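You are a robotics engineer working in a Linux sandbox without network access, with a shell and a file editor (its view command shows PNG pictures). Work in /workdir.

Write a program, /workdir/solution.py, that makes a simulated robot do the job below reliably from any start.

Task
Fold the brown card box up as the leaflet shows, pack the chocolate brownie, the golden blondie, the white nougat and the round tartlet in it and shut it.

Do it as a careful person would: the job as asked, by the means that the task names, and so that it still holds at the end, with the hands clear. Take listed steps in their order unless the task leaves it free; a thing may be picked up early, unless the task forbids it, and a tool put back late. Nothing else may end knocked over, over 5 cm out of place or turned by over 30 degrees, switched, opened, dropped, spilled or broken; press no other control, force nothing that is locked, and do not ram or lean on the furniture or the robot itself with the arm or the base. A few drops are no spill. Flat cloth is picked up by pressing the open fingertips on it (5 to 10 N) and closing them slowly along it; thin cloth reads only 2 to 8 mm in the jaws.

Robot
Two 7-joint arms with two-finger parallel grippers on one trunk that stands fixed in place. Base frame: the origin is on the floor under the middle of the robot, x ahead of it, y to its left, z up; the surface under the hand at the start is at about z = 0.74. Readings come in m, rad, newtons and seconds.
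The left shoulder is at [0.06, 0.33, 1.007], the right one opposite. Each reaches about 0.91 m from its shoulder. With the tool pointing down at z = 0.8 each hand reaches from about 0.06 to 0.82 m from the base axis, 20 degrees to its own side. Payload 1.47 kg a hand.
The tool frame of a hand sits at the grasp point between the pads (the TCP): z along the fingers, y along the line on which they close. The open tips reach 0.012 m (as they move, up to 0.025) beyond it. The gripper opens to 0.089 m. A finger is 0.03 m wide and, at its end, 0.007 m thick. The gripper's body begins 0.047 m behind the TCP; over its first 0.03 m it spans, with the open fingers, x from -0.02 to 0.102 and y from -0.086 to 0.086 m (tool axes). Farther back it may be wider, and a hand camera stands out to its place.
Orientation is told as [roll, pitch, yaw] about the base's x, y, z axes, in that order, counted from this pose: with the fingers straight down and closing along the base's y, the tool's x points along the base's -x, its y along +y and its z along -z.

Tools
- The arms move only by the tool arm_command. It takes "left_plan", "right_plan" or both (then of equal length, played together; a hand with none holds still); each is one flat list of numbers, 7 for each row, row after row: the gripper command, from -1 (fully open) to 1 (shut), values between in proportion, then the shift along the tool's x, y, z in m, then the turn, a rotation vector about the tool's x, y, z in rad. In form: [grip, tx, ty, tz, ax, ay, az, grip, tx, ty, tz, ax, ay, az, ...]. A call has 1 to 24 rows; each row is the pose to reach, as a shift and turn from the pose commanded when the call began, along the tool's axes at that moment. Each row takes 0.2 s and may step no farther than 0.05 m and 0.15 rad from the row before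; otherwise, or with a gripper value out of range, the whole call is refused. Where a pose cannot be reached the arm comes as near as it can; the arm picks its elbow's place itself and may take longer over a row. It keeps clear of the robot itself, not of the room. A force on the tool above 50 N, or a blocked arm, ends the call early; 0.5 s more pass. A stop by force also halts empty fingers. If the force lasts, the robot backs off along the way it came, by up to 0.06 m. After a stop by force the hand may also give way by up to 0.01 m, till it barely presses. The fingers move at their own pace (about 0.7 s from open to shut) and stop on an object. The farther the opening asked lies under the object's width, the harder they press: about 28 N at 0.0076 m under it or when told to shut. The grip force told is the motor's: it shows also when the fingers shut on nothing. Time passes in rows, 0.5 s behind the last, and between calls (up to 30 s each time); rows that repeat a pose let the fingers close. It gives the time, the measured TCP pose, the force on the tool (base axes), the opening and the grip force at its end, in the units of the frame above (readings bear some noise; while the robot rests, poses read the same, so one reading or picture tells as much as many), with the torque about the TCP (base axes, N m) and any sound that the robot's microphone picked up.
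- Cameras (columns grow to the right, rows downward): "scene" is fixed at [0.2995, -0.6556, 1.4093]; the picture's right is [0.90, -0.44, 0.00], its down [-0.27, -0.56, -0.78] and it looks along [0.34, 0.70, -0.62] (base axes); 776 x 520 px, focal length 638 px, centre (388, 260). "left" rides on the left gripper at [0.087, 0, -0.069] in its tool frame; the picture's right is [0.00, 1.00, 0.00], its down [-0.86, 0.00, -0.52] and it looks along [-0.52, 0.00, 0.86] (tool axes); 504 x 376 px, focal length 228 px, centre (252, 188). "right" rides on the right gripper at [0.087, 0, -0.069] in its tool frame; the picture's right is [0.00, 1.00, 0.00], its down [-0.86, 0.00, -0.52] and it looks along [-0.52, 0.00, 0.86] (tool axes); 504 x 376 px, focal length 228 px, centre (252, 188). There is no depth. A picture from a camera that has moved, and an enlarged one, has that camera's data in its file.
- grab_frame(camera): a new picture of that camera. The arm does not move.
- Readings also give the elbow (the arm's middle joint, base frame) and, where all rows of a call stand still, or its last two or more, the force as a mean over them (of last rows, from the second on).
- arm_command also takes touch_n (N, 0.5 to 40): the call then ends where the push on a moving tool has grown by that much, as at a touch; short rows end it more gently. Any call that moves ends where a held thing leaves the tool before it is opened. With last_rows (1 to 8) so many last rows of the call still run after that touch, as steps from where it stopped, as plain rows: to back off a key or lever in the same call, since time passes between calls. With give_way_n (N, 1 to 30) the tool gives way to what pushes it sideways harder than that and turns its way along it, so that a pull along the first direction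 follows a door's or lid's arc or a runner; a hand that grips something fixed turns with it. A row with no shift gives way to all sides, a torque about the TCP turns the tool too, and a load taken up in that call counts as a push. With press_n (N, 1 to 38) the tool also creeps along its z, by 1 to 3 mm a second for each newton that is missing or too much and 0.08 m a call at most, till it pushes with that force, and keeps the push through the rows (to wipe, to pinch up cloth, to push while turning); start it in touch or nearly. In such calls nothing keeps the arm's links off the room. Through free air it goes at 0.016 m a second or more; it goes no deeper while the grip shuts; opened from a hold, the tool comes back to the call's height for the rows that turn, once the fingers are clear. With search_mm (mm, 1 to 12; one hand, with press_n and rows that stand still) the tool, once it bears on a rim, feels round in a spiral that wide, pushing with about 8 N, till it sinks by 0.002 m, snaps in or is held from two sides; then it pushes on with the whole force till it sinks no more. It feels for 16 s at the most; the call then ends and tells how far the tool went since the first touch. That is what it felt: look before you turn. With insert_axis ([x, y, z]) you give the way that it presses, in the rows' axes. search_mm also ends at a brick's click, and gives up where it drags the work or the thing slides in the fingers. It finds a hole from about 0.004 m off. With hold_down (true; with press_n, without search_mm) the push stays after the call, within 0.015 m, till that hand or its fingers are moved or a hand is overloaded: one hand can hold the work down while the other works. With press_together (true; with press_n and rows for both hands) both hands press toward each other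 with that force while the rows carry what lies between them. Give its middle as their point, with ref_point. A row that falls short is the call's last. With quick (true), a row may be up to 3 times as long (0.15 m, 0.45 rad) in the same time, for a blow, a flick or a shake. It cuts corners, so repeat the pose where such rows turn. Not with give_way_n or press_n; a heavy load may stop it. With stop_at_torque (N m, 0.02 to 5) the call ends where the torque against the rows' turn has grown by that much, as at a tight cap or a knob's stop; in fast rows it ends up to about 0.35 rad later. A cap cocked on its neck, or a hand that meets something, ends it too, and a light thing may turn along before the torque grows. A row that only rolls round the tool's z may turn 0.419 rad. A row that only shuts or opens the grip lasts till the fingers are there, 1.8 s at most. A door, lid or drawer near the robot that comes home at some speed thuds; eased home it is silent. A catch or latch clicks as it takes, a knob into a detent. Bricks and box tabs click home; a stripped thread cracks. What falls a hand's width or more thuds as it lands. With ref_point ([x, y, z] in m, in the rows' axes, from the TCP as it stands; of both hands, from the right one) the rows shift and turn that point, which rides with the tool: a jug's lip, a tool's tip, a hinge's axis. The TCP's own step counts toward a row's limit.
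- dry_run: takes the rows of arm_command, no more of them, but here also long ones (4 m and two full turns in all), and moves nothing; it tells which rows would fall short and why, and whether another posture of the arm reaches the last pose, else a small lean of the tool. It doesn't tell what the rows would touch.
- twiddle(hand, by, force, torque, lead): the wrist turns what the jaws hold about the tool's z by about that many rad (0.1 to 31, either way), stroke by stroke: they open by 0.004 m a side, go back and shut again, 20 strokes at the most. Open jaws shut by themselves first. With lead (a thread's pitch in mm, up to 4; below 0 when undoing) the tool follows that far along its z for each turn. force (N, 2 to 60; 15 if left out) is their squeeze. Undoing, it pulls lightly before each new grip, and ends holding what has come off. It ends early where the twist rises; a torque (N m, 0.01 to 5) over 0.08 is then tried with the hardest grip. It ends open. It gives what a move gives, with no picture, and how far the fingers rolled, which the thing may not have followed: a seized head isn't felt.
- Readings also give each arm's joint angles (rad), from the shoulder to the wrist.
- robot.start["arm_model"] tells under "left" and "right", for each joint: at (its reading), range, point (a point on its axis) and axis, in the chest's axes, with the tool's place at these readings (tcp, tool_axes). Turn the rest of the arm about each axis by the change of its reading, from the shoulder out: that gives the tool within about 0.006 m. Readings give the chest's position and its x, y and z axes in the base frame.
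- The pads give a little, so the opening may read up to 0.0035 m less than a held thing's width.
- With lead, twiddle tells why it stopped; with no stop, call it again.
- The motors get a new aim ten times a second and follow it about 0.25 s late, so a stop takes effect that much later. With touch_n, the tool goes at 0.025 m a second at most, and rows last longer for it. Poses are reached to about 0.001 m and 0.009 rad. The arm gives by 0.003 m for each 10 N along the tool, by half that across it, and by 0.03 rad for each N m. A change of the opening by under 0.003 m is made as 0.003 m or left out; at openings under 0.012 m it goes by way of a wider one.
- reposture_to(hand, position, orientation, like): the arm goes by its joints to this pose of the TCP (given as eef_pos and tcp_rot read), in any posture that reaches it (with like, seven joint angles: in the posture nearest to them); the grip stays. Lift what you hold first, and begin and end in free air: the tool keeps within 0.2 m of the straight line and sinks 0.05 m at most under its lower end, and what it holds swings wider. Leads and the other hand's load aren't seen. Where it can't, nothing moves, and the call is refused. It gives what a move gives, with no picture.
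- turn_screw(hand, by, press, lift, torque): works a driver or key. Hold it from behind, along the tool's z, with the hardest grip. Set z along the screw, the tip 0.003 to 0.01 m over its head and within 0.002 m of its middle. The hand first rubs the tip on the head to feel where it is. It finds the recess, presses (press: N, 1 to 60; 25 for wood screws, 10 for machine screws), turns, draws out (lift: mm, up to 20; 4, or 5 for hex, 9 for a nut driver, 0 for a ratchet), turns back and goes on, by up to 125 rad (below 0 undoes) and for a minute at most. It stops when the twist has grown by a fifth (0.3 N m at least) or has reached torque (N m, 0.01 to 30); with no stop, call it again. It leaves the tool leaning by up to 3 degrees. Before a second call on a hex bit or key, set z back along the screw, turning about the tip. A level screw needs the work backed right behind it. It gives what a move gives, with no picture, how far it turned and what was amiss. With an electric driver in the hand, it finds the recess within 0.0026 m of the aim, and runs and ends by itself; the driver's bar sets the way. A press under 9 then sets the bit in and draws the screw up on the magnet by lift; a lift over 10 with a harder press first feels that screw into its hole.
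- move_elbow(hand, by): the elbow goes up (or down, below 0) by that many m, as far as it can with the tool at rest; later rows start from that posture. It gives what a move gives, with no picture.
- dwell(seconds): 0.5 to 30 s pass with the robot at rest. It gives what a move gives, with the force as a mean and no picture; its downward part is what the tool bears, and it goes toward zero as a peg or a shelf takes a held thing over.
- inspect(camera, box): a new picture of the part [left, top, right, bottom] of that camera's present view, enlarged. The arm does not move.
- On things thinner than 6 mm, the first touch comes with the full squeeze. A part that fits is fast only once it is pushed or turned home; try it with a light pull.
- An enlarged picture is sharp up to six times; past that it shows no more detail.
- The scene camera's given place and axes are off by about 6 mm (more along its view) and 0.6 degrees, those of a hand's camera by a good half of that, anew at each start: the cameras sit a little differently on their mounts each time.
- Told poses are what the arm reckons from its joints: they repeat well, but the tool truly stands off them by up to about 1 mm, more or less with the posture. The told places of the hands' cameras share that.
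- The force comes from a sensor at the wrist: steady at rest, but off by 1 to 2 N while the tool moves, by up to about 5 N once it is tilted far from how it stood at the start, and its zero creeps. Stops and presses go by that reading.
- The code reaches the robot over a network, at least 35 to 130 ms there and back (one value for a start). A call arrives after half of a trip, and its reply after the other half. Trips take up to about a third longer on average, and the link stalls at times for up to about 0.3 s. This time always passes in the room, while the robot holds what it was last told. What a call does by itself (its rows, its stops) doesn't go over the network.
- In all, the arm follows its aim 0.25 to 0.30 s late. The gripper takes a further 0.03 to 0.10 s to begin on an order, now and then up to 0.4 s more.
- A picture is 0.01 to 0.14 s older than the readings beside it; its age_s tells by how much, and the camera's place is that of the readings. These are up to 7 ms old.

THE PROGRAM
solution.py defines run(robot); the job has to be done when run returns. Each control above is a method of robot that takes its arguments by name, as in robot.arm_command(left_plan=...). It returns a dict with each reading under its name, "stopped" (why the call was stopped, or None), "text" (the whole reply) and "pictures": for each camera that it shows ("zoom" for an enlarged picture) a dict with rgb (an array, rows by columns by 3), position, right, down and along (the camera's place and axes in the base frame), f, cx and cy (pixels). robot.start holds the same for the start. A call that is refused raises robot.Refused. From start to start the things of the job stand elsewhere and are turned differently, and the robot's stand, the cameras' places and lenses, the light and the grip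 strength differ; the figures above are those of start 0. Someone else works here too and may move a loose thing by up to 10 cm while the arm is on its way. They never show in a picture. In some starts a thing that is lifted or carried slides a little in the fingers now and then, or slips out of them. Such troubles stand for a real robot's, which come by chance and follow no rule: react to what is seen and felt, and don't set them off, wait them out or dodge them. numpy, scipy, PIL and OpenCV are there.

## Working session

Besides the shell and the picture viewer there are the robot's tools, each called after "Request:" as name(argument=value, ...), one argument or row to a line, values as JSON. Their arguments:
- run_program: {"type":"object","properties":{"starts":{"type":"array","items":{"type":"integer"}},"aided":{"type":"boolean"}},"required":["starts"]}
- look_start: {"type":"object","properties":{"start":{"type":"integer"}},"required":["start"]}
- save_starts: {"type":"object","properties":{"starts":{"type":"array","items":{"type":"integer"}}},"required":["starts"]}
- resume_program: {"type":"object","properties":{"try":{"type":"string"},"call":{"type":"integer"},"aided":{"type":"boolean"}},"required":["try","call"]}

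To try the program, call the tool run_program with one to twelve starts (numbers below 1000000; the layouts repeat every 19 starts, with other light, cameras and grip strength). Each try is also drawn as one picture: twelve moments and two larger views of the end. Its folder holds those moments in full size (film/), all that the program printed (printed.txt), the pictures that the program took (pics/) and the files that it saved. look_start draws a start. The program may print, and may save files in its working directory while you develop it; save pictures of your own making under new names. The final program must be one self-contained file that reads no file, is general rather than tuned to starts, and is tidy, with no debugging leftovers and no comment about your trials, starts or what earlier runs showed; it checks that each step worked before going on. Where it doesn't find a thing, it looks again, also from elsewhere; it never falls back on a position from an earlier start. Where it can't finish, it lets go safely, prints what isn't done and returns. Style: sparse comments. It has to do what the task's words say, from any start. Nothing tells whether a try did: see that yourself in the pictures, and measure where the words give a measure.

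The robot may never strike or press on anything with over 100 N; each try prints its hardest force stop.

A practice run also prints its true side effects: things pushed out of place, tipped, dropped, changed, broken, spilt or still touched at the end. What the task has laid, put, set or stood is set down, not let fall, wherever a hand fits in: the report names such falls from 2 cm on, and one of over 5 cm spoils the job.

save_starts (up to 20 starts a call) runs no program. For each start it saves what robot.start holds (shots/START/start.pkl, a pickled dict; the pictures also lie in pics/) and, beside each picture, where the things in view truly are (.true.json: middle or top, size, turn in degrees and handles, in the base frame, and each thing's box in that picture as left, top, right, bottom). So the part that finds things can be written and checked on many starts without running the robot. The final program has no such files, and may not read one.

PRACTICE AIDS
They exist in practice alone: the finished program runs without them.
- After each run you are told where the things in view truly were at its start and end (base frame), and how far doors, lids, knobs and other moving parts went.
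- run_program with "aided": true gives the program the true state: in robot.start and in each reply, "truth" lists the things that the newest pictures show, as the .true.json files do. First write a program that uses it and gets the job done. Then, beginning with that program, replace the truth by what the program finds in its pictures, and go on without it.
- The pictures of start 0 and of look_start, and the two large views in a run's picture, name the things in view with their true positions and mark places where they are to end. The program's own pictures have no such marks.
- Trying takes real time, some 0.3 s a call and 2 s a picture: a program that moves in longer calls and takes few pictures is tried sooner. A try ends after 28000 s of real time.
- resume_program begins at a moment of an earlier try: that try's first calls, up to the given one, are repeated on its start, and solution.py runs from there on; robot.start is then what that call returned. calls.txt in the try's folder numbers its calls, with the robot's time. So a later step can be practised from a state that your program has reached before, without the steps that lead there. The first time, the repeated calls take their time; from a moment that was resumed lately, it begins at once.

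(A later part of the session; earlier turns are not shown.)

Request:
run_program(
  starts=[138,139,140,141,142,143,144,145,146,147,148,149],
  aided=false,
)

```text
start 138: the program ran to its end; ended at 795 s after 472 calls; force stops 0; side effects: none; picture: runs/079_start138/film.png
truly, at the start (base frame, m): brown card box middle [0.587, -0.105, 0.741], turned 179.0 degrees; chocolate brownie middle [0.61, 0.195, 0.76], turned 34.0 degrees; brown card box inside top [0.587, -0.107, 0.743], turned 179.0 degrees; golden blondie middle [0.688, 0.24, 0.76], turned 24.0 degrees; white nougat middle [0.565, 0.273, 0.76], turned 27.0 degrees; round tartlet middle [0.642, 0.318, 0.76], turned 30.0 degrees; brown card box right side middle [0.477, -0.104, 0.741], turned to 0.0 degrees (shut 90.0, open 0.0); brown card box right front ear middle [0.479, -0.003, 0.741], turned to -0.0 degrees (shut 90.0, open 0.0); brown card box right back ear middle [0.477, -0.203, 0.741], turned to 0.0 degrees (shut 90.0, open 0.0); brown card box front wall middle [0.588, -0.006, 0.741], turned to -0.0 degrees (shut 90.0, open 0.0); brown card box wall top middle [0.588, 0.02, 0.741], turned to -0.0 degrees (shut 90.0, open 0.0); square board middle [0.626, 0.257, 0.745], turned 30.0 degrees; brown card box inner wall middle [0.588, 0.045, 0.741], turned to 0.0 degrees (shut 90.0, open 0.0); brown card box back wall middle [0.586, -0.205, 0.741], turned to -0.0 degrees (shut 90.0, open 0.0); brown card box right lid wing middle [0.485, -0.301, 0.741], turned to 0.0 degrees (shut 90.0, open 0.0); brown card box left side middle [0.696, -0.107, 0.741], turned to 0.0 degrees (shut 90.0, open 0.0)
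truly, at the end (base frame, m): brown card box inside top [0.511, -0.176, 0.743], turned -105.0 degrees; brown card box right side middle [0.487, -0.259, 0.764], turned to 89.6 degrees (shut 90.0, open 0.0); brown card box right lid wing middle [0.49, -0.256, 0.766], turned to 87.6 degrees (shut 90.0, open 0.0); square board middle [0.626, 0.257, 0.745], turned 30.0 degrees; brown card box right front ear middle [0.423, -0.212, 0.764], turned to 89.6 degrees (shut 90.0, open 0.0); brown card box right back ear middle [0.562, -0.253, 0.764], turned to 94.5 degrees (shut 90.0, open 0.0); brown card box lid middle [0.514, -0.177, 0.783], turned to 92.6 degrees (shut 90.0, open 0.0); brown card box wall top middle [0.438, -0.156, 0.787], turned to 89.1 degrees (shut 90.0, open 0.0); brown card box inner wall middle [0.442, -0.157, 0.764], turned to 90.0 degrees (shut 90.0, open 0.0); brown card box lid flap middle [0.445, -0.158, 0.762], turned to 87.6 degrees (shut 90.0, open 0.0); brown card box front wall middle [0.435, -0.155, 0.764], turned to 89.4 degrees (shut 90.0, open 0.0); brown card box left side middle [0.532, -0.092, 0.764], turned to 89.7 degrees (shut 90.0, open 0.0); brown card box left lid wing middle [0.534, -0.096, 0.766], turned to 87.6 degrees (shut 90.0, open 0.0); brown card box back wall middle [0.583, -0.195, 0.764], turned to 90.0 degrees (shut 90.0, open 0.0)
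truly, parts that move: brown card box right side turns from 90 (shut) to 0 (open) degrees: 0 at the start, 0 to 141.4 on the way, 89.6 at the end; brown card box right front ear turns from 90 (shut) to 0 (open) degrees: -0 at the start, -14.9 to 149 on the way, 89.6 at the end; brown card box right back ear turns from 90 (shut) to 0 (open) degrees: 0 at the start, -14.9 to 161 on the way, 94.5 at the end; brown card box front wall turns from 90 (shut) to 0 (open) degrees: -0 at the start, -0.1 to 92.5 on the way, 89.4 at the end; brown card box wall top turns from 90 (shut) to 0 (open) degrees: -0 at the start, -0 to 93.6 on the way, 89.1 at the end; brown card box inner wall turns from 90 (shut) to 0 (open) degrees: 0 at the start, 0 to 123.7 on the way, 90 at the end; brown card box back wall turns from 90 (shut) to 0 (open) degrees: -0 at the start, -2.1 to 90.7 on the way, 90 at the end; brown card box right lid wing turns from 90 (shut) to 0 (open) degrees: 0 at the start, 0 to 95 on the way, 87.6 at the end
The box is folded, packed and shut.

start 139: the program ran to its end; ended at 852 s after 504 calls; force stops 0; side effects: none; picture: runs/079_start139/film.png
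truly, at the start (base frame, m): brown card box middle [0.559, -0.205, 0.741], turned 149.0 degrees; chocolate brownie middle [0.738, 0.231, 0.76], turned 142.0 degrees; brown card box inside top [0.558, -0.206, 0.743], turned 149.0 degrees; golden blondie middle [0.672, 0.292, 0.76], turned 132.0 degrees; white nougat middle [0.678, 0.165, 0.76], turned 135.0 degrees; round tartlet middle [0.611, 0.225, 0.76], turned 138.0 degrees; square board middle [0.675, 0.228, 0.745], turned 138.0 degrees; brown card box right side middle [0.465, -0.149, 0.741], turned to 0.0 degrees (shut 90.0, open 0.0); brown card box right back ear middle [0.415, -0.233, 0.741], turned to 0.0 degrees (shut 90.0, open 0.0); brown card box right front ear middle [0.518, -0.061, 0.741], turned to -0.0 degrees (shut 90.0, open 0.0); brown card box back wall middle [0.508, -0.29, 0.741], turned to -0.0 degrees (shut 90.0, open 0.0); brown card box right lid wing middle [0.373, -0.322, 0.741], turned to 0.0 degrees (shut 90.0, open 0.0); brown card box front wall middle [0.61, -0.12, 0.741], turned to -0.0 degrees (shut 90.0, open 0.0); brown card box wall top middle [0.623, -0.097, 0.741], turned to -0.0 degrees (shut 90.0, open 0.0); brown card box lid middle [0.46, -0.371, 0.741], turned to -0.0 degrees (shut 90.0, open 0.0); brown card box inner wall middle [0.637, -0.076, 0.741], turned to 0.0 degrees (shut 90.0, open 0.0)
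truly, at the end (base frame, m): brown card box inside top [0.514, -0.178, 0.743], turned -106.0 degrees; brown card box right side middle [0.489, -0.261, 0.764], turned to 89.7 degrees (shut 90.0, open 0.0); brown card box right lid wing middle [0.493, -0.258, 0.766], turned to 87.6 degrees (shut 90.0, open 0.0); brown card box right front ear middle [0.426, -0.213, 0.764], turned to 89.6 degrees (shut 90.0, open 0.0); brown card box right back ear middle [0.564, -0.255, 0.764], turned to 94.2 degrees (shut 90.0, open 0.0); square board middle [0.675, 0.228, 0.745], turned 138.0 degrees; brown card box lid middle [0.517, -0.179, 0.783], turned to 92.9 degrees (shut 90.0, open 0.0); brown card box wall top middle [0.441, -0.157, 0.787], turned to 89.2 degrees (shut 90.0, open 0.0); brown card box inner wall middle [0.445, -0.158, 0.764], turned to 89.9 degrees (shut 90.0, open 0.0); brown card box lid flap middle [0.448, -0.159, 0.762], turned to 87.2 degrees (shut 90.0, open 0.0); brown card box front wall middle [0.438, -0.157, 0.764], turned to 89.4 degrees (shut 90.0, open 0.0); brown card box left side middle [0.535, -0.094, 0.764], turned to 89.7 degrees (shut 90.0, open 0.0); brown card box back wall middle [0.586, -0.198, 0.764], turned to 89.7 degrees (shut 90.0, open 0.0); brown card box left lid wing middle [0.537, -0.098, 0.766], turned to 87.6 degrees (shut 90.0, open 0.0)
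truly, parts that move: brown card box right side turns from 90 (shut) to 0 (open) degrees: 0 at the start, 0 to 139.7 on the way, 89.7 at the end; brown card box right back ear turns from 90 (shut) to 0 (open) degrees: 0 at the start, -11.1 to 161.7 on the way, 94.2 at the end; brown card box right front ear turns from 90 (shut) to 0 (open) degrees: -0 at the start, -11.1 to 147.1 on the way, 89.6 at the end; brown card box back wall turns from 90 (shut) to 0 (open) degrees: -0 at the start, -2.1 to 90.7 on the way, 89.7 at the end; brown card box right lid wing turns from 90 (shut) to 0 (open) degrees: 0 at the start, 0 to 95.7 on the way, 87.6 at the end; brown card box front wall turns from 90 (shut) to 0 (open) degrees: -0 at the start, -0.1 to 91.5 on the way, 89.4 at the end; brown card box wall top turns from 90 (shut) to 0 (open) degrees: -0 at the start, -0.1 to 93.8 on the way, 89.2 at the end; brown card box lid turns from 90 (shut) to 0 (open) degrees: -0 at the start, -1 to 92.9 on the way, 92.9 at the end
The box is folded, packed and shut.

start 140: the program ran to its end; ended at 781 s after 441 calls; force stops 0; side effects: none; picture: runs/079_start140/film.png
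truly, at the start (base frame, m): brown card box middle [0.46, -0.278, 0.741], turned 177.0 degrees; chocolate brownie middle [0.597, 0.132, 0.76], turned 130.0 degrees; brown card box inside top [0.46, -0.279, 0.743], turned 177.0 degrees; golden blondie middle [0.544, 0.205, 0.76], turned 120.0 degrees; white nougat middle [0.525, 0.079, 0.76], turned 123.0 degrees; round tartlet middle [0.472, 0.152, 0.76], turned 126.0 degrees; brown card box front wall middle [0.466, -0.179, 0.741], turned to -0.0 degrees (shut 90.0, open 0.0); brown card box wall top middle [0.468, -0.153, 0.741], turned to -0.0 degrees (shut 90.0, open 0.0); brown card box inner wall middle [0.469, -0.127, 0.741], turned to 0.0 degrees (shut 90.0, open 0.0); brown card box right front ear middle [0.357, -0.17, 0.741], turned to -0.0 degrees (shut 90.0, open 0.0); square board middle [0.534, 0.142, 0.745], turned 126.0 degrees; brown card box right side middle [0.351, -0.271, 0.741], turned to 0.0 degrees (shut 90.0, open 0.0); brown card box left front ear middle [0.575, -0.183, 0.741], turned to -0.0 degrees (shut 90.0, open 0.0); brown card box left side middle [0.569, -0.284, 0.741], turned to 0.0 degrees (shut 90.0, open 0.0); brown card box back wall middle [0.454, -0.377, 0.741], turned to -0.0 degrees (shut 90.0, open 0.0); brown card box right back ear middle [0.345, -0.37, 0.741], turned to 0.0 degrees (shut 90.0, open 0.0)
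truly, at the end (base frame, m): brown card box inside top [0.47, -0.164, 0.743], turned -105.0 degrees; square board middle [0.534, 0.142, 0.745], turned 126.0 degrees; brown card box right side middle [0.446, -0.247, 0.764], turned to 89.7 degrees (shut 90.0, open 0.0); brown card box right lid wing middle [0.45, -0.244, 0.766], turned to 87.6 degrees (shut 90.0, open 0.0); brown card box right back ear middle [0.52, -0.241, 0.764], turned to 95.9 degrees (shut 90.0, open 0.0); brown card box right front ear middle [0.382, -0.201, 0.764], turned to 89.6 degrees (shut 90.0, open 0.0); brown card box left side middle [0.49, -0.08, 0.764], turned to 89.7 degrees (shut 90.0, open 0.0); brown card box lid middle [0.473, -0.165, 0.783], turned to 92.8 degrees (shut 90.0, open 0.0); brown card box left lid wing middle [0.492, -0.084, 0.766], turned to 87.6 degrees (shut 90.0, open 0.0); brown card box wall top middle [0.397, -0.144, 0.787], turned to 88.7 degrees (shut 90.0, open 0.0); brown card box back wall middle [0.542, -0.183, 0.764], turned to 89.8 degrees (shut 90.0, open 0.0); brown card box inner wall middle [0.401, -0.145, 0.765], turned to 90.4 degrees (shut 90.0, open 0.0); brown card box lid flap middle [0.404, -0.146, 0.762], turned to 87.3 degrees (shut 90.0, open 0.0); brown card box front wall middle [0.394, -0.144, 0.764], turned to 89.3 degrees (shut 90.0, open 0.0)
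truly, parts that move: brown card box front wall turns from 90 (shut) to 0 (open) degrees: -0 at the start, -0.1 to 92.1 on the way, 89.3 at the end; brown card box wall top turns from 90 (shut) to 0 (open) degrees: -0 at the start, -0 to 93 on the way, 88.7 at the end; brown card box inner wall turns from 90 (shut) to 0 (open) degrees: 0 at the start, 0 to 123.8 on the way, 90.4 at the end; brown card box right front ear turns from 90 (shut) to 0 (open) degrees: -0 at the start, -16.1 to 148.1 on the way, 89.6 at the end; brown card box right side turns from 90 (shut) to 0 (open) degrees: 0 at the start, 0 to 141.8 on the way, 89.7 at the end; brown card box left front ear turns from 90 (shut) to 0 (open) degrees: -0 at the start, -7.9 to 148.2 on the way, 89.6 at the end; brown card box left side turns from 90 (shut) to 0 (open) degrees: 0 at the start, 0 to 138.2 on the way, 89.7 at the end; brown card box back wall turns from 90 (shut) to 0 (open) degrees: -0 at the start, -2 to 90.7 on the way, 89.8 at the end
The box is folded, packed and shut.

start 141: the program ran to its end; ended at 831 s after 475 calls; force stops 0; side effects: none; picture: runs/079_start141/film.png
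truly, at the start (base frame, m): brown card box middle [0.484, -0.279, 0.741], turned -8.0 degrees; chocolate brownie middle [0.554, 0.122, 0.76], turned 57.0 degrees; brown card box inside top [0.484, -0.277, 0.743], turned -8.0 degrees; golden blondie middle [0.609, 0.193, 0.76], turned 47.0 degrees; white nougat middle [0.483, 0.176, 0.76], turned 50.0 degrees; round tartlet middle [0.537, 0.248, 0.76], turned 53.0 degrees; brown card box right side middle [0.592, -0.293, 0.741], turned to 0.0 degrees (shut 90.0, open 0.0); brown card box right back ear middle [0.605, -0.195, 0.741], turned to 0.0 degrees (shut 90.0, open 0.0); brown card box back wall middle [0.497, -0.18, 0.741], turned to -0.0 degrees (shut 90.0, open 0.0); brown card box right front ear middle [0.579, -0.394, 0.741], turned to -0.0 degrees (shut 90.0, open 0.0); brown card box front wall middle [0.471, -0.377, 0.741], turned to -0.0 degrees (shut 90.0, open 0.0); brown card box wall top middle [0.467, -0.403, 0.741], turned to -0.0 degrees (shut 90.0, open 0.0); brown card box inner wall middle [0.464, -0.428, 0.741], turned to 0.0 degrees (shut 90.0, open 0.0); brown card box left side middle [0.376, -0.264, 0.741], turned to 0.0 degrees (shut 90.0, open 0.0); brown card box right lid wing middle [0.608, -0.097, 0.741], turned to 0.0 degrees (shut 90.0, open 0.0); brown card box lid middle [0.51, -0.087, 0.741], turned to 0.0 degrees (shut 90.0, open 0.0)
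truly, at the end (base frame, m): brown card box inside top [0.474, -0.164, 0.743], turned -104.0 degrees; square board middle [0.546, 0.185, 0.745], turned 53.0 degrees; brown card box right side middle [0.451, -0.248, 0.764], turned to 89.7 degrees (shut 90.0, open 0.0); brown card box right lid wing middle [0.454, -0.244, 0.766], turned to 87.6 degrees (shut 90.0, open 0.0); brown card box right back ear middle [0.525, -0.24, 0.764], turned to 96.4 degrees (shut 90.0, open 0.0); brown card box right front ear middle [0.387, -0.202, 0.764], turned to 89.6 degrees (shut 90.0, open 0.0); brown card box left side middle [0.493, -0.079, 0.764], turned to 89.6 degrees (shut 90.0, open 0.0); brown card box lid middle [0.476, -0.165, 0.783], turned to 92.1 degrees (shut 90.0, open 0.0); brown card box left lid wing middle [0.494, -0.084, 0.766], turned to 87.6 degrees (shut 90.0, open 0.0); brown card box wall top middle [0.401, -0.146, 0.787], turned to 89.4 degrees (shut 90.0, open 0.0); brown card box back wall middle [0.546, -0.182, 0.764], turned to 90.5 degrees (shut 90.0, open 0.0); brown card box inner wall middle [0.404, -0.147, 0.764], turned to 89.7 degrees (shut 90.0, open 0.0); brown card box lid flap middle [0.408, -0.147, 0.762], turned to 88.2 degrees (shut 90.0, open 0.0); brown card box front wall middle [0.397, -0.145, 0.764], turned to 89.3 degrees (shut 90.0, open 0.0)
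truly, parts that move: brown card box right side turns from 90 (shut) to 0 (open) degrees: 0 at the start, 0 to 142.5 on the way, 89.7 at the end; brown card box right back ear turns from 90 (shut) to 0 (open) degrees: 0 at the start, -17.9 to 164.4 on the way, 96.4 at the end; brown card box back wall turns from 90 (shut) to 0 (open) degrees: -0 at the start, -2.1 to 90.7 on the way, 90.5 at the end; brown card box right front ear turns from 90 (shut) to 0 (open) degrees: -0 at the start, -18 to 148.4 on the way, 89.6 at the end; brown card box front wall turns from 90 (shut) to 0 (open) degrees: -0 at the start, -0.1 to 92 on the way, 89.3 at the end; brown card box wall top turns from 90 (shut) to 0 (open) degrees: -0 at the start, -0 to 93.8 on the way, 89.4 at the end; brown card box inner wall turns from 90 (shut) to 0 (open) degrees: 0 at the start, 0 to 123.6 on the way, 89.7 at the end; brown card box left side turns from 90 (shut) to 0 (open) degrees: 0 at the start, 0 to 138.7 on the way, 89.6 at the end
The box is folded, packed and shut.

start 142: the program ran to its end; ended at 765 s after 446 calls; force stops 0; side effects: none; picture: runs/079_start142/film.png
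truly, at the start (base frame, m): brown card box middle [0.422, -0.155, 0.741], turned 172.0 degrees; chocolate brownie middle [0.443, 0.319, 0.76], turned -129.0 degrees; brown card box inside top [0.421, -0.157, 0.743], turned 172.0 degrees; golden blondie middle [0.381, 0.253, 0.76], turned -139.0 degrees; white nougat middle [0.508, 0.257, 0.76], turned -136.0 degrees; round tartlet middle [0.447, 0.191, 0.76], turned -133.0 degrees; brown card box front wall middle [0.435, -0.057, 0.741], turned to -0.0 degrees (shut 90.0, open 0.0); brown card box wall top middle [0.438, -0.031, 0.741], turned to -0.0 degrees (shut 90.0, open 0.0); brown card box inner wall middle [0.442, -0.006, 0.741], turned to 0.0 degrees (shut 90.0, open 0.0); brown card box left front ear middle [0.543, -0.069, 0.741], turned to -0.0 degrees (shut 90.0, open 0.0); brown card box left side middle [0.53, -0.17, 0.741], turned to 0.0 degrees (shut 90.0, open 0.0); brown card box right front ear middle [0.327, -0.04, 0.741], turned to -0.0 degrees (shut 90.0, open 0.0); brown card box right side middle [0.313, -0.141, 0.741], turned to 0.0 degrees (shut 90.0, open 0.0); brown card box back wall middle [0.408, -0.254, 0.741], turned to -0.0 degrees (shut 90.0, open 0.0); brown card box left back ear middle [0.516, -0.268, 0.741], turned to 0.0 degrees (shut 90.0, open 0.0); brown card box right back ear middle [0.3, -0.239, 0.741], turned to 0.0 degrees (shut 90.0, open 0.0)
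truly, at the end (base frame, m): brown card box inside top [0.444, -0.165, 0.743], turned -105.0 degrees; square board middle [0.445, 0.255, 0.745], turned -133.0 degrees; brown card box right side middle [0.419, -0.248, 0.764], turned to 89.7 degrees (shut 90.0, open 0.0); brown card box right lid wing middle [0.423, -0.245, 0.766], turned to 87.6 degrees (shut 90.0, open 0.0); brown card box right back ear middle [0.495, -0.243, 0.764], turned to 94.2 degrees (shut 90.0, open 0.0); brown card box right front ear middle [0.356, -0.201, 0.764], turned to 89.6 degrees (shut 90.0, open 0.0); brown card box lid middle [0.447, -0.166, 0.783], turned to 93.1 degrees (shut 90.0, open 0.0); brown card box left side middle [0.465, -0.081, 0.764], turned to 89.7 degrees (shut 90.0, open 0.0); brown card box left lid wing middle [0.467, -0.086, 0.766], turned to 87.6 degrees (shut 90.0, open 0.0); brown card box back wall middle [0.516, -0.185, 0.764], turned to 89.6 degrees (shut 90.0, open 0.0); brown card box wall top middle [0.371, -0.145, 0.787], turned to 89.3 degrees (shut 90.0, open 0.0); brown card box inner wall middle [0.375, -0.146, 0.764], turned to 89.8 degrees (shut 90.0, open 0.0); brown card box lid flap middle [0.378, -0.147, 0.762], turned to 87.0 degrees (shut 90.0, open 0.0); brown card box front wall middle [0.368, -0.144, 0.764], turned to 89.3 degrees (shut 90.0, open 0.0)
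truly, parts that move: brown card box front wall turns from 90 (shut) to 0 (open) degrees: -0 at the start, -0.1 to 91.1 on the way, 89.3 at the end; brown card box wall top turns from 90 (shut) to 0 (open) degrees: -0 at the start, -0 to 93.7 on the way, 89.3 at the end; brown card box inner wall turns from 90 (shut) to 0 (open) degrees: 0 at the start, 0 to 125 on the way, 89.8 at the end; brown card box left front ear turns from 90 (shut) to 0 (open) degrees: -0 at the start, -11.8 to 149.5 on the way, 89.6 at the end; brown card box left side turns from 90 (shut) to 0 (open) degrees: 0 at the start, 0 to 140 on the way, 89.7 at the end; brown card box right front ear turns from 90 (shut) to 0 (open) degrees: -0 at the start, -18.6 to 148.3 on the way, 89.6 at the end; brown card box right side turns from 90 (shut) to 0 (open) degrees: 0 at the start, 0 to 142.7 on the way, 89.7 at the end; brown card box back wall turns from 90 (shut) to 0 (open) degrees: -0 at the start, -2.1 to 90.7 on the way, 89.6 at the end
The box is folded, packed and shut.

start 143: the program ran to its end; ended at 826 s after 480 calls; force stops 0; side effects: none; picture: runs/079_start143/film.png
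truly, at the start (base frame, m): brown card box middle [0.623, -0.272, 0.741], turned -155.0 degrees; chocolate brownie middle [0.675, 0.223, 0.76], turned 173.0 degrees; brown card box inside top [0.624, -0.273, 0.743], turned -155.0 degrees; golden blondie middle [0.587, 0.24, 0.76], turned 163.0 degrees; white nougat middle [0.659, 0.135, 0.76], turned 166.0 degrees; round tartlet middle [0.57, 0.151, 0.76], turned 169.0 degrees; brown card box right front ear middle [0.482, -0.225, 0.741], turned to -0.0 degrees (shut 90.0, open 0.0); brown card box inner wall middle [0.56, -0.135, 0.741], turned to 0.0 degrees (shut 90.0, open 0.0); brown card box wall top middle [0.571, -0.158, 0.741], turned to -0.0 degrees (shut 90.0, open 0.0); brown card box front wall middle [0.582, -0.181, 0.741], turned to -0.0 degrees (shut 90.0, open 0.0); brown card box right side middle [0.524, -0.317, 0.741], turned to 0.0 degrees (shut 90.0, open 0.0); square board middle [0.623, 0.187, 0.745], turned 169.0 degrees; brown card box left front ear middle [0.68, -0.134, 0.741], turned to -0.0 degrees (shut 90.0, open 0.0); brown card box right back ear middle [0.566, -0.407, 0.741], turned to 0.0 degrees (shut 90.0, open 0.0); brown card box back wall middle [0.665, -0.362, 0.741], turned to -0.0 degrees (shut 90.0, open 0.0); brown card box left side middle [0.722, -0.226, 0.741], turned to 0.0 degrees (shut 90.0, open 0.0)
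truly, at the end (base frame, m): brown card box inside top [0.57, -0.177, 0.743], turned -105.0 degrees; square board middle [0.623, 0.187, 0.745], turned 169.0 degrees; brown card box right side middle [0.547, -0.261, 0.764], turned to 89.7 degrees (shut 90.0, open 0.0); brown card box right lid wing middle [0.551, -0.258, 0.766], turned to 87.6 degrees (shut 90.0, open 0.0); brown card box right front ear middle [0.483, -0.215, 0.764], turned to 89.6 degrees (shut 90.0, open 0.0); brown card box right back ear middle [0.622, -0.254, 0.764], turned to 94.6 degrees (shut 90.0, open 0.0); brown card box wall top middle [0.497, -0.159, 0.787], turned to 88.0 degrees (shut 90.0, open 0.0); brown card box lid middle [0.574, -0.178, 0.783], turned to 93.3 degrees (shut 90.0, open 0.0); brown card box inner wall middle [0.501, -0.16, 0.765], turned to 91.1 degrees (shut 90.0, open 0.0); brown card box front wall middle [0.494, -0.158, 0.764], turned to 89.4 degrees (shut 90.0, open 0.0); brown card box lid flap middle [0.505, -0.16, 0.762], turned to 86.8 degrees (shut 90.0, open 0.0); brown card box left side middle [0.59, -0.093, 0.764], turned to 89.7 degrees (shut 90.0, open 0.0); brown card box left lid wing middle [0.592, -0.098, 0.766], turned to 87.6 degrees (shut 90.0, open 0.0); brown card box back wall middle [0.643, -0.196, 0.764], turned to 89.4 degrees (shut 90.0, open 0.0)
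truly, parts that move: brown card box right front ear turns from 90 (shut) to 0 (open) degrees: -0 at the start, -12.5 to 147.8 on the way, 89.6 at the end; brown card box inner wall turns from 90 (shut) to 0 (open) degrees: 0 at the start, 0 to 122.5 on the way, 91.1 at the end; brown card box wall top turns from 90 (shut) to 0 (open) degrees: -0 at the start, -0 to 91.7 on the way, 88 at the end; brown card box front wall turns from 90 (shut) to 0 (open) degrees: -0 at the start, -0.1 to 92.1 on the way, 89.4 at the end; brown card box right side turns from 90 (shut) to 0 (open) degrees: 0 at the start, 0 to 140.4 on the way, 89.7 at the end; brown card box left front ear turns from 90 (shut) to 0 (open) degrees: -0 at the start, -10.8 to 148.8 on the way, 89.6 at the end; brown card box right back ear turns from 90 (shut) to 0 (open) degrees: 0 at the start, -12.5 to 161.3 on the way, 94.6 at the end; brown card box back wall turns from 90 (shut) to 0 (open) degrees: -0 at the start, -2.1 to 90.7 on the way, 89.4 at the end
The box is folded, packed and shut.

start 144: the program ran to its end; ended at 745 s after 403 calls; force stops 0; side effects: none; picture: runs/079_start144/film.png
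truly, at the start (base frame, m): brown card box middle [0.436, -0.214, 0.741], turned -126.0 degrees; chocolate brownie middle [0.378, 0.179, 0.76], turned -58.0 degrees; brown card box inside top [0.438, -0.215, 0.743], turned -126.0 degrees; golden blondie middle [0.42, 0.099, 0.76], turned -68.0 degrees; white nougat middle [0.457, 0.221, 0.76], turned -65.0 degrees; round tartlet middle [0.499, 0.142, 0.76], turned -62.0 degrees; brown card box left side middle [0.501, -0.126, 0.741], turned to 0.0 degrees (shut 90.0, open 0.0); brown card box left back ear middle [0.58, -0.185, 0.741], turned to 0.0 degrees (shut 90.0, open 0.0); brown card box left front ear middle [0.418, -0.066, 0.741], turned to -0.0 degrees (shut 90.0, open 0.0); brown card box back wall middle [0.516, -0.273, 0.741], turned to -0.0 degrees (shut 90.0, open 0.0); brown card box front wall middle [0.356, -0.156, 0.741], turned to -0.0 degrees (shut 90.0, open 0.0); brown card box wall top middle [0.335, -0.141, 0.741], turned to -0.0 degrees (shut 90.0, open 0.0); brown card box inner wall middle [0.315, -0.126, 0.741], turned to 0.0 degrees (shut 90.0, open 0.0); brown card box right side middle [0.372, -0.303, 0.741], turned to 0.0 degrees (shut 90.0, open 0.0); brown card box left lid wing middle [0.653, -0.25, 0.741], turned to 0.0 degrees (shut 90.0, open 0.0); square board middle [0.439, 0.16, 0.745], turned -62.0 degrees
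truly, at the end (base frame, m): brown card box inside top [0.429, -0.166, 0.743], turned -105.0 degrees; square board middle [0.439, 0.16, 0.745], turned -62.0 degrees; brown card box right side middle [0.405, -0.249, 0.764], turned to 89.7 degrees (shut 90.0, open 0.0); brown card box right lid wing middle [0.409, -0.246, 0.766], turned to 87.6 degrees (shut 90.0, open 0.0); brown card box right back ear middle [0.48, -0.242, 0.764], turned to 94.7 degrees (shut 90.0, open 0.0); brown card box right front ear middle [0.341, -0.202, 0.764], turned to 89.6 degrees (shut 90.0, open 0.0); brown card box lid middle [0.433, -0.167, 0.783], turned to 93.3 degrees (shut 90.0, open 0.0); brown card box left side middle [0.449, -0.081, 0.764], turned to 89.7 degrees (shut 90.0, open 0.0); brown card box left lid wing middle [0.452, -0.086, 0.766], turned to 87.6 degrees (shut 90.0, open 0.0); brown card box back wall middle [0.502, -0.185, 0.764], turned to 89.4 degrees (shut 90.0, open 0.0); brown card box wall top middle [0.356, -0.146, 0.787], turned to 89.3 degrees (shut 90.0, open 0.0); brown card box inner wall middle [0.36, -0.147, 0.764], turned to 89.8 degrees (shut 90.0, open 0.0); brown card box lid flap middle [0.363, -0.148, 0.762], turned to 86.8 degrees (shut 90.0, open 0.0); brown card box front wall middle [0.353, -0.145, 0.764], turned to 89.3 degrees (shut 90.0, open 0.0)
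truly, parts that move: brown card box left side turns from 90 (shut) to 0 (open) degrees: 0 at the start, 0 to 140.3 on the way, 89.7 at the end; brown card box left back ear turns from 90 (shut) to 0 (open) degrees: 0 at the start, -12.2 to 160.6 on the way, 94.3 at the end; brown card box left front ear turns from 90 (shut) to 0 (open) degrees: -0 at the start, -12.3 to 148.7 on the way, 89.6 at the end; brown card box back wall turns from 90 (shut) to 0 (open) degrees: -0 at the start, -0.6 to 90.7 on the way, 89.4 at the end; brown card box front wall turns from 90 (shut) to 0 (open) degrees: -0 at the start, -0.1 to 91.4 on the way, 89.3 at the end; brown card box wall top turns from 90 (shut) to 0 (open) degrees: -0 at the start, -0.1 to 93.8 on the way, 89.3 at the end; brown card box inner wall turns from 90 (shut) to 0 (open) degrees: 0 at the start, 0 to 124.7 on the way, 89.8 at the end; brown card box right side turns from 90 (shut) to 0 (open) degrees: 0 at the start, 0 to 144.9 on the way, 89.7 at the end
The box is folded, packed and shut.

start 145: the program ran to its end; ended at 766 s after 444 calls; force stops 0; side effects: none; picture: runs/079_start145/film.png
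truly, at the start (base frame, m): brown card box middle [0.554, -0.183, 0.741], turned -101.0 degrees; chocolate brownie middle [0.554, 0.062, 0.76], turned -14.0 degrees; brown card box inside top [0.556, -0.184, 0.743], turned -101.0 degrees; golden blondie middle [0.64, 0.035, 0.76], turned -24.0 degrees; white nougat middle [0.582, 0.148, 0.76], turned -21.0 degrees; round tartlet middle [0.668, 0.12, 0.76], turned -18.0 degrees; brown card box wall top middle [0.431, -0.16, 0.741], turned to -0.0 degrees (shut 90.0, open 0.0); brown card box inner wall middle [0.406, -0.155, 0.741], turned to 0.0 degrees (shut 90.0, open 0.0); brown card box front wall middle [0.456, -0.165, 0.741], turned to -0.0 degrees (shut 90.0, open 0.0); square board middle [0.611, 0.091, 0.745], turned -18.0 degrees; brown card box right front ear middle [0.433, -0.271, 0.741], turned to -0.0 degrees (shut 90.0, open 0.0); brown card box right side middle [0.533, -0.291, 0.741], turned to 0.0 degrees (shut 90.0, open 0.0); brown card box left front ear middle [0.475, -0.057, 0.741], turned to -0.0 degrees (shut 90.0, open 0.0); brown card box left side middle [0.575, -0.076, 0.741], turned to 0.0 degrees (shut 90.0, open 0.0); brown card box back wall middle [0.651, -0.202, 0.741], turned to -0.0 degrees (shut 90.0, open 0.0); brown card box right back ear middle [0.63, -0.309, 0.741], turned to 0.0 degrees (shut 90.0, open 0.0)
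truly, at the end (base frame, m): brown card box inside top [0.47, -0.182, 0.743], turned -105.0 degrees; brown card box right side middle [0.446, -0.265, 0.764], turned to 89.6 degrees (shut 90.0, open 0.0); brown card box right lid wing middle [0.45, -0.262, 0.766], turned to 87.6 degrees (shut 90.0, open 0.0); square board middle [0.611, 0.091, 0.745], turned -18.0 degrees; brown card box right back ear middle [0.521, -0.259, 0.764], turned to 94.5 degrees (shut 90.0, open 0.0); brown card box right front ear middle [0.383, -0.219, 0.764], turned to 89.6 degrees (shut 90.0, open 0.0); brown card box lid middle [0.473, -0.183, 0.783], turned to 92.3 degrees (shut 90.0, open 0.0); brown card box wall top middle [0.398, -0.162, 0.787], turned to 89.3 degrees (shut 90.0, open 0.0); brown card box back wall middle [0.542, -0.202, 0.764], turned to 90.4 degrees (shut 90.0, open 0.0); brown card box inner wall middle [0.401, -0.163, 0.764], turned to 89.8 degrees (shut 90.0, open 0.0); brown card box lid flap middle [0.405, -0.164, 0.762], turned to 88.0 degrees (shut 90.0, open 0.0); brown card box front wall middle [0.394, -0.162, 0.764], turned to 89.3 degrees (shut 90.0, open 0.0); brown card box left side middle [0.491, -0.098, 0.764], turned to 89.6 degrees (shut 90.0, open 0.0); brown card box left lid wing middle [0.493, -0.102, 0.766], turned to 87.6 degrees (shut 90.0, open 0.0)
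truly, parts that move: brown card box wall top turns from 90 (shut) to 0 (open) degrees: -0 at the start, -0 to 93.8 on the way, 89.3 at the end; brown card box inner wall turns from 90 (shut) to 0 (open) degrees: 0 at the start, 0 to 124.4 on the way, 89.8 at the end; brown card box front wall turns from 90 (shut) to 0 (open) degrees: -0 at the start, -0.1 to 91.4 on the way, 89.3 at the end; brown card box right front ear turns from 90 (shut) to 0 (open) degrees: -0 at the start, -17.7 to 147.9 on the way, 89.6 at the end; brown card box right side turns from 90 (shut) to 0 (open) degrees: 0 at the start, 0 to 142.4 on the way, 89.6 at the end; brown card box left front ear turns from 90 (shut) to 0 (open) degrees: -0 at the start, -11.1 to 148.9 on the way, 89.6 at the end; brown card box left side turns from 90 (shut) to 0 (open) degrees: 0 at the start, 0 to 139.7 on the way, 89.6 at the end; brown card box back wall turns from 90 (shut) to 0 (open) degrees: -0 at the start, -2.1 to 90.7 on the way, 90.4 at the end
The box is folded, packed and shut.

start 146: the program ran to its end; ended at 797 s after 448 calls; force stops 0; side effects: none; picture: runs/079_start146/film.png
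truly, at the start (base frame, m): brown card box middle [0.437, -0.13, 0.741], turned -73.0 degrees; chocolate brownie middle [0.457, 0.206, 0.76], turned -108.0 degrees; brown card box inside top [0.439, -0.129, 0.743], turned -73.0 degrees; golden blondie middle [0.423, 0.123, 0.76], turned -118.0 degrees; white nougat middle [0.54, 0.172, 0.76], turned -115.0 degrees; round tartlet middle [0.506, 0.089, 0.76], turned -112.0 degrees; square board middle [0.481, 0.147, 0.745], turned -112.0 degrees; brown card box right side middle [0.468, -0.234, 0.741], turned to 0.0 degrees (shut 90.0, open 0.0); brown card box front wall middle [0.342, -0.158, 0.741], turned to -0.0 degrees (shut 90.0, open 0.0); brown card box right front ear middle [0.371, -0.263, 0.741], turned to -0.0 degrees (shut 90.0, open 0.0); brown card box wall top middle [0.317, -0.165, 0.741], turned to -0.0 degrees (shut 90.0, open 0.0); brown card box back wall middle [0.532, -0.102, 0.741], turned to -0.0 degrees (shut 90.0, open 0.0); brown card box inner wall middle [0.293, -0.173, 0.741], turned to 0.0 degrees (shut 90.0, open 0.0); brown card box right back ear middle [0.563, -0.206, 0.741], turned to 0.0 degrees (shut 90.0, open 0.0); brown card box left side middle [0.406, -0.025, 0.741], turned to 0.0 degrees (shut 90.0, open 0.0); brown card box left front ear middle [0.309, -0.054, 0.741], turned to -0.0 degrees (shut 90.0, open 0.0)
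truly, at the end (base frame, m): brown card box inside top [0.469, -0.164, 0.743], turned -105.0 degrees; square board middle [0.481, 0.147, 0.745], turned -112.0 degrees; brown card box right side middle [0.445, -0.247, 0.764], turned to 89.7 degrees (shut 90.0, open 0.0); brown card box right lid wing middle [0.449, -0.244, 0.766], turned to 87.6 degrees (shut 90.0, open 0.0); brown card box right back ear middle [0.521, -0.241, 0.764], turned to 94.3 degrees (shut 90.0, open 0.0); brown card box right front ear middle [0.382, -0.2, 0.764], turned to 89.6 degrees (shut 90.0, open 0.0); brown card box left side middle [0.49, -0.08, 0.764], turned to 89.7 degrees (shut 90.0, open 0.0); brown card box lid middle [0.473, -0.165, 0.783], turned to 92.7 degrees (shut 90.0, open 0.0); brown card box left lid wing middle [0.492, -0.084, 0.766], turned to 87.6 degrees (shut 90.0, open 0.0); brown card box wall top middle [0.397, -0.144, 0.787], turned to 89.1 degrees (shut 90.0, open 0.0); brown card box back wall middle [0.542, -0.183, 0.764], turned to 89.9 degrees (shut 90.0, open 0.0); brown card box inner wall middle [0.4, -0.145, 0.764], turned to 90.0 degrees (shut 90.0, open 0.0); brown card box lid flap middle [0.404, -0.146, 0.762], turned to 87.4 degrees (shut 90.0, open 0.0); brown card box front wall middle [0.394, -0.143, 0.764], turned to 89.3 degrees (shut 90.0, open 0.0)
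truly, parts that move: brown card box right side turns from 90 (shut) to 0 (open) degrees: 0 at the start, 0 to 141.1 on the way, 89.7 at the end; brown card box front wall turns from 90 (shut) to 0 (open) degrees: -0 at the start, -0.1 to 91.5 on the way, 89.3 at the end; brown card box right front ear turns from 90 (shut) to 0 (open) degrees: -0 at the start, -13.9 to 147.2 on the way, 89.6 at the end; brown card box wall top turns from 90 (shut) to 0 (open) degrees: -0 at the start, -0 to 93.8 on the way, 89.1 at the end; brown card box back wall turns from 90 (shut) to 0 (open) degrees: -0 at the start, -2.1 to 90.7 on the way, 89.9 at the end; brown card box inner wall turns from 90 (shut) to 0 (open) degrees: 0 at the start, 0 to 124.4 on the way, 90 at the end; brown card box right back ear turns from 90 (shut) to 0 (open) degrees: 0 at the start, -13.9 to 161.5 on the way, 94.3 at the end; brown card box left side turns from 90 (shut) to 0 (open) degrees: 0 at the start, 0 to 139.9 on the way, 89.7 at the end
The box is folded, packed and shut.

start 147: the program ran to its end; ended at 712 s after 397 calls; force stops 0; side effects: none; picture: runs/079_start147/film.png
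truly, at the start (base frame, m): brown card box middle [0.544, -0.246, 0.741], turned -114.0 degrees; chocolate brownie middle [0.568, 0.078, 0.76], turned 75.0 degrees; brown card box inside top [0.546, -0.247, 0.743], turned -114.0 degrees; golden blondie middle [0.597, 0.164, 0.76], turned 65.0 degrees; white nougat middle [0.483, 0.107, 0.76], turned 68.0 degrees; round tartlet middle [0.511, 0.193, 0.76], turned 71.0 degrees; square board middle [0.54, 0.136, 0.745], turned 71.0 degrees; brown card box wall top middle [0.43, -0.196, 0.741], turned to -0.0 degrees (shut 90.0, open 0.0); brown card box inner wall middle [0.407, -0.185, 0.741], turned to 0.0 degrees (shut 90.0, open 0.0); brown card box front wall middle [0.454, -0.206, 0.741], turned to -0.0 degrees (shut 90.0, open 0.0); brown card box left front ear middle [0.496, -0.106, 0.741], turned to -0.0 degrees (shut 90.0, open 0.0); brown card box right front ear middle [0.407, -0.305, 0.741], turned to -0.0 degrees (shut 90.0, open 0.0); brown card box left side middle [0.589, -0.147, 0.741], turned to 0.0 degrees (shut 90.0, open 0.0); brown card box right side middle [0.5, -0.346, 0.741], turned to 0.0 degrees (shut 90.0, open 0.0); brown card box back wall middle [0.635, -0.287, 0.741], turned to -0.0 degrees (shut 90.0, open 0.0); brown card box left back ear middle [0.679, -0.187, 0.741], turned to 0.0 degrees (shut 90.0, open 0.0)
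truly, at the end (base frame, m): brown card box middle [0.469, -0.163, 0.741], turned -105.0 degrees; brown card box inside top [0.47, -0.163, 0.743], turned -105.0 degrees; square board middle [0.54, 0.136, 0.745], turned 71.0 degrees; brown card box right side middle [0.446, -0.247, 0.764], turned to 89.7 degrees (shut 90.0, open 0.0); brown card box right lid wing middle [0.45, -0.244, 0.766], turned to 87.6 degrees (shut 90.0, open 0.0); brown card box right back ear middle [0.521, -0.241, 0.764], turned to 93.8 degrees (shut 90.0, open 0.0); brown card box right front ear middle [0.382, -0.199, 0.764], turned to 89.6 degrees (shut 90.0, open 0.0); brown card box left side middle [0.492, -0.08, 0.764], turned to 89.7 degrees (shut 90.0, open 0.0); brown card box lid middle [0.474, -0.164, 0.783], turned to 93.2 degrees (shut 90.0, open 0.0); brown card box left lid wing middle [0.494, -0.084, 0.766], turned to 87.6 degrees (shut 90.0, open 0.0); brown card box wall top middle [0.398, -0.143, 0.787], turned to 89.2 degrees (shut 90.0, open 0.0); brown card box back wall middle [0.543, -0.184, 0.764], turned to 89.4 degrees (shut 90.0, open 0.0); brown card box inner wall middle [0.401, -0.144, 0.764], turned to 89.9 degrees (shut 90.0, open 0.0); brown card box lid flap middle [0.405, -0.145, 0.762], turned to 86.8 degrees (shut 90.0, open 0.0); brown card box front wall middle [0.395, -0.143, 0.764], turned to 89.3 degrees (shut 90.0, open 0.0)
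truly, parts that move: brown card box wall top turns from 90 (shut) to 0 (open) degrees: -0 at the start, -0 to 93.8 on the way, 89.2 at the end; brown card box inner wall turns from 90 (shut) to 0 (open) degrees: 0 at the start, 0 to 125 on the way, 89.9 at the end; brown card box front wall turns from 90 (shut) to 0 (open) degrees: -0 at the start, -0.1 to 91.6 on the way, 89.3 at the end; brown card box left front ear turns from 90 (shut) to 0 (open) degrees: -0 at the start, -10.5 to 149.6 on the way, 89.6 at the end; brown card box right front ear turns from 90 (shut) to 0 (open) degrees: -0 at the start, -12.9 to 148.2 on the way, 89.6 at the end; brown card box left side turns from 90 (shut) to 0 (open) degrees: 0 at the start, 0 to 139.4 on the way, 89.7 at the end; brown card box right side turns from 90 (shut) to 0 (open) degrees: 0 at the start, 0 to 140.6 on the way, 89.7 at the end; brown card box back wall turns from 90 (shut) to 0 (open) degrees: -0 at the start, -2.1 to 90.7 on the way, 89.4 at the end
The box is folded, packed and shut.

start 148: the program ran to its end; ended at 763 s after 416 calls; force stops 0; side effects: none; picture: runs/079_start148/film.png
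truly, at the start (base frame, m): brown card box middle [0.529, -0.219, 0.741], turned -150.0 degrees; chocolate brownie middle [0.577, 0.079, 0.76], turned 67.0 degrees; brown card box inside top [0.53, -0.22, 0.743], turned -150.0 degrees; golden blondie middle [0.618, 0.159, 0.76], turned 57.0 degrees; white nougat middle [0.497, 0.119, 0.76], turned 60.0 degrees; round tartlet middle [0.537, 0.2, 0.76], turned 63.0 degrees; brown card box right side middle [0.435, -0.274, 0.741], turned to 0.0 degrees (shut 90.0, open 0.0); brown card box front wall middle [0.479, -0.133, 0.741], turned to -0.0 degrees (shut 90.0, open 0.0); brown card box right front ear middle [0.384, -0.186, 0.741], turned to -0.0 degrees (shut 90.0, open 0.0); brown card box wall top middle [0.466, -0.111, 0.741], turned to -0.0 degrees (shut 90.0, open 0.0); brown card box back wall middle [0.579, -0.305, 0.741], turned to -0.0 degrees (shut 90.0, open 0.0); brown card box inner wall middle [0.453, -0.089, 0.741], turned to 0.0 degrees (shut 90.0, open 0.0); brown card box right back ear middle [0.485, -0.359, 0.741], turned to 0.0 degrees (shut 90.0, open 0.0); brown card box left side middle [0.624, -0.164, 0.741], turned to 0.0 degrees (shut 90.0, open 0.0); brown card box left front ear middle [0.572, -0.076, 0.741], turned to -0.0 degrees (shut 90.0, open 0.0); brown card box left back ear middle [0.673, -0.249, 0.741], turned to 0.0 degrees (shut 90.0, open 0.0)
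truly, at the end (base frame, m): brown card box inside top [0.472, -0.165, 0.743], turned -105.0 degrees; square board middle [0.557, 0.139, 0.745], turned 63.0 degrees; brown card box right side middle [0.449, -0.248, 0.764], turned to 89.8 degrees (shut 90.0, open 0.0); brown card box right lid wing middle [0.453, -0.246, 0.766], turned to 87.6 degrees (shut 90.0, open 0.0); brown card box right back ear middle [0.523, -0.242, 0.764], turned to 96.4 degrees (shut 90.0, open 0.0); brown card box right front ear middle [0.385, -0.202, 0.764], turned to 89.6 degrees (shut 90.0, open 0.0); brown card box lid middle [0.476, -0.166, 0.783], turned to 93.7 degrees (shut 90.0, open 0.0); brown card box left side middle [0.493, -0.081, 0.764], turned to 89.8 degrees (shut 90.0, open 0.0); brown card box left lid wing middle [0.496, -0.086, 0.766], turned to 87.6 degrees (shut 90.0, open 0.0); brown card box wall top middle [0.4, -0.146, 0.787], turned to 89.4 degrees (shut 90.0, open 0.0); brown card box back wall middle [0.545, -0.185, 0.764], turned to 88.9 degrees (shut 90.0, open 0.0); brown card box inner wall middle [0.403, -0.147, 0.764], turned to 89.7 degrees (shut 90.0, open 0.0); brown card box lid flap middle [0.407, -0.148, 0.762], turned to 86.2 degrees (shut 90.0, open 0.0); brown card box front wall middle [0.396, -0.145, 0.764], turned to 89.4 degrees (shut 90.0, open 0.0)
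truly, parts that move: brown card box right side turns from 90 (shut) to 0 (open) degrees: 0 at the start, 0 to 141.9 on the way, 89.8 at the end; brown card box front wall turns from 90 (shut) to 0 (open) degrees: -0 at the start, -0.1 to 92.6 on the way, 89.4 at the end; brown card box right front ear turns from 90 (shut) to 0 (open) degrees: -0 at the start, -16.5 to 148.4 on the way, 89.6 at the end; brown card box wall top turns from 90 (shut) to 0 (open) degrees: -0 at the start, -0 to 93.6 on the way, 89.4 at the end; brown card box back wall turns from 90 (shut) to 0 (open) degrees: -0 at the start, -2.1 to 90.7 on the way, 88.9 at the end; brown card box inner wall turns from 90 (shut) to 0 (open) degrees: 0 at the start, 0 to 123.4 on the way, 89.7 at the end; brown card box right back ear turns from 90 (shut) to 0 (open) degrees: 0 at the start, -16.4 to 163.6 on the way, 96.4 at the end; brown card box left side turns from 90 (shut) to 0 (open) degrees: 0 at the start, 0 to 138.8 on the way, 89.8 at the end
The box is folded, packed and shut.

start 149: the program ran to its end; ended at 817 s after 460 calls; force stops 0; side effects: none; picture: runs/079_start149/film.png
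truly, at the start (base frame, m): brown card box middle [0.436, -0.208, 0.741], turned -167.0 degrees; chocolate brownie middle [0.523, 0.054, 0.76], turned 86.0 degrees; brown card box inside top [0.437, -0.21, 0.743], turned -167.0 degrees; golden blondie middle [0.536, 0.143, 0.76], turned 76.0 degrees; white nougat middle [0.434, 0.067, 0.76], turned 79.0 degrees; round tartlet middle [0.447, 0.156, 0.76], turned 82.0 degrees; brown card box back wall middle [0.459, -0.305, 0.741], turned to -0.0 degrees (shut 90.0, open 0.0); brown card box right back ear middle [0.353, -0.33, 0.741], turned to 0.0 degrees (shut 90.0, open 0.0); brown card box right side middle [0.33, -0.234, 0.741], turned to 0.0 degrees (shut 90.0, open 0.0); brown card box left back ear middle [0.565, -0.279, 0.741], turned to 0.0 degrees (shut 90.0, open 0.0); brown card box lid middle [0.481, -0.396, 0.741], turned to 0.0 degrees (shut 90.0, open 0.0); brown card box left side middle [0.543, -0.183, 0.741], turned to 0.0 degrees (shut 90.0, open 0.0); brown card box front wall middle [0.413, -0.112, 0.741], turned to -0.0 degrees (shut 90.0, open 0.0); brown card box right lid wing middle [0.386, -0.422, 0.741], turned to 0.0 degrees (shut 90.0, open 0.0); brown card box right front ear middle [0.307, -0.135, 0.741], turned to -0.0 degrees (shut 90.0, open 0.0); square board middle [0.485, 0.105, 0.745], turned 82.0 degrees
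truly, at the end (base frame, m): brown card box inside top [0.466, -0.165, 0.743], turned -105.0 degrees; square board middle [0.485, 0.105, 0.745], turned 82.0 degrees; brown card box right side middle [0.443, -0.248, 0.764], turned to 89.7 degrees (shut 90.0, open 0.0); brown card box right lid wing middle [0.447, -0.246, 0.766], turned to 87.6 degrees (shut 90.0, open 0.0); brown card box right back ear middle [0.518, -0.242, 0.764], turned to 94.1 degrees (shut 90.0, open 0.0); brown card box right front ear middle [0.379, -0.202, 0.764], turned to 89.6 degrees (shut 90.0, open 0.0); brown card box lid middle [0.47, -0.166, 0.783], turned to 93.7 degrees (shut 90.0, open 0.0); brown card box left side middle [0.487, -0.081, 0.764], turned to 89.7 degrees (shut 90.0, open 0.0); brown card box left lid wing middle [0.489, -0.086, 0.766], turned to 87.6 degrees (shut 90.0, open 0.0); brown card box wall top middle [0.394, -0.146, 0.787], turned to 89.4 degrees (shut 90.0, open 0.0); brown card box back wall middle [0.539, -0.184, 0.764], turned to 89.0 degrees (shut 90.0, open 0.0); brown card box inner wall middle [0.397, -0.147, 0.764], turned to 89.7 degrees (shut 90.0, open 0.0); brown card box lid flap middle [0.401, -0.148, 0.762], turned to 86.3 degrees (shut 90.0, open 0.0); brown card box front wall middle [0.39, -0.145, 0.764], turned to 89.3 degrees (shut 90.0, open 0.0)
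truly, parts that move: brown card box back wall turns from 90 (shut) to 0 (open) degrees: -0 at the start, -2.1 to 90.7 on the way, 89 at the end; brown card box right back ear turns from 90 (shut) to 0 (open) degrees: 0 at the start, -14.8 to 160.8 on the way, 94.1 at the end; brown card box right side turns from 90 (shut) to 0 (open) degrees: 0 at the start, 0 to 141.5 on the way, 89.7 at the end; brown card box left back ear turns from 90 (shut) to 0 (open) degrees: 0 at the start, -10.3 to 161 on the way, 94 at the end; brown card box lid turns from 90 (shut) to 0 (open) degrees: 0 at the start, -1.9 to 93.7 on the way, 93.7 at the end; brown card box left side turns from 90 (shut) to 0 (open) degrees: 0 at the start, 0 to 139.3 on the way, 89.7 at the end; brown card box front wall turns from 90 (shut) to 0 (open) degrees: -0 at the start, -0.1 to 92.7 on the way, 89.3 at the end; brown card box right lid wing turns from 90 (shut) to 0 (open) degrees: 0 at the start, 0 to 96.4 on the way, 87.6 at the end
The box is folded, packed and shut.
```

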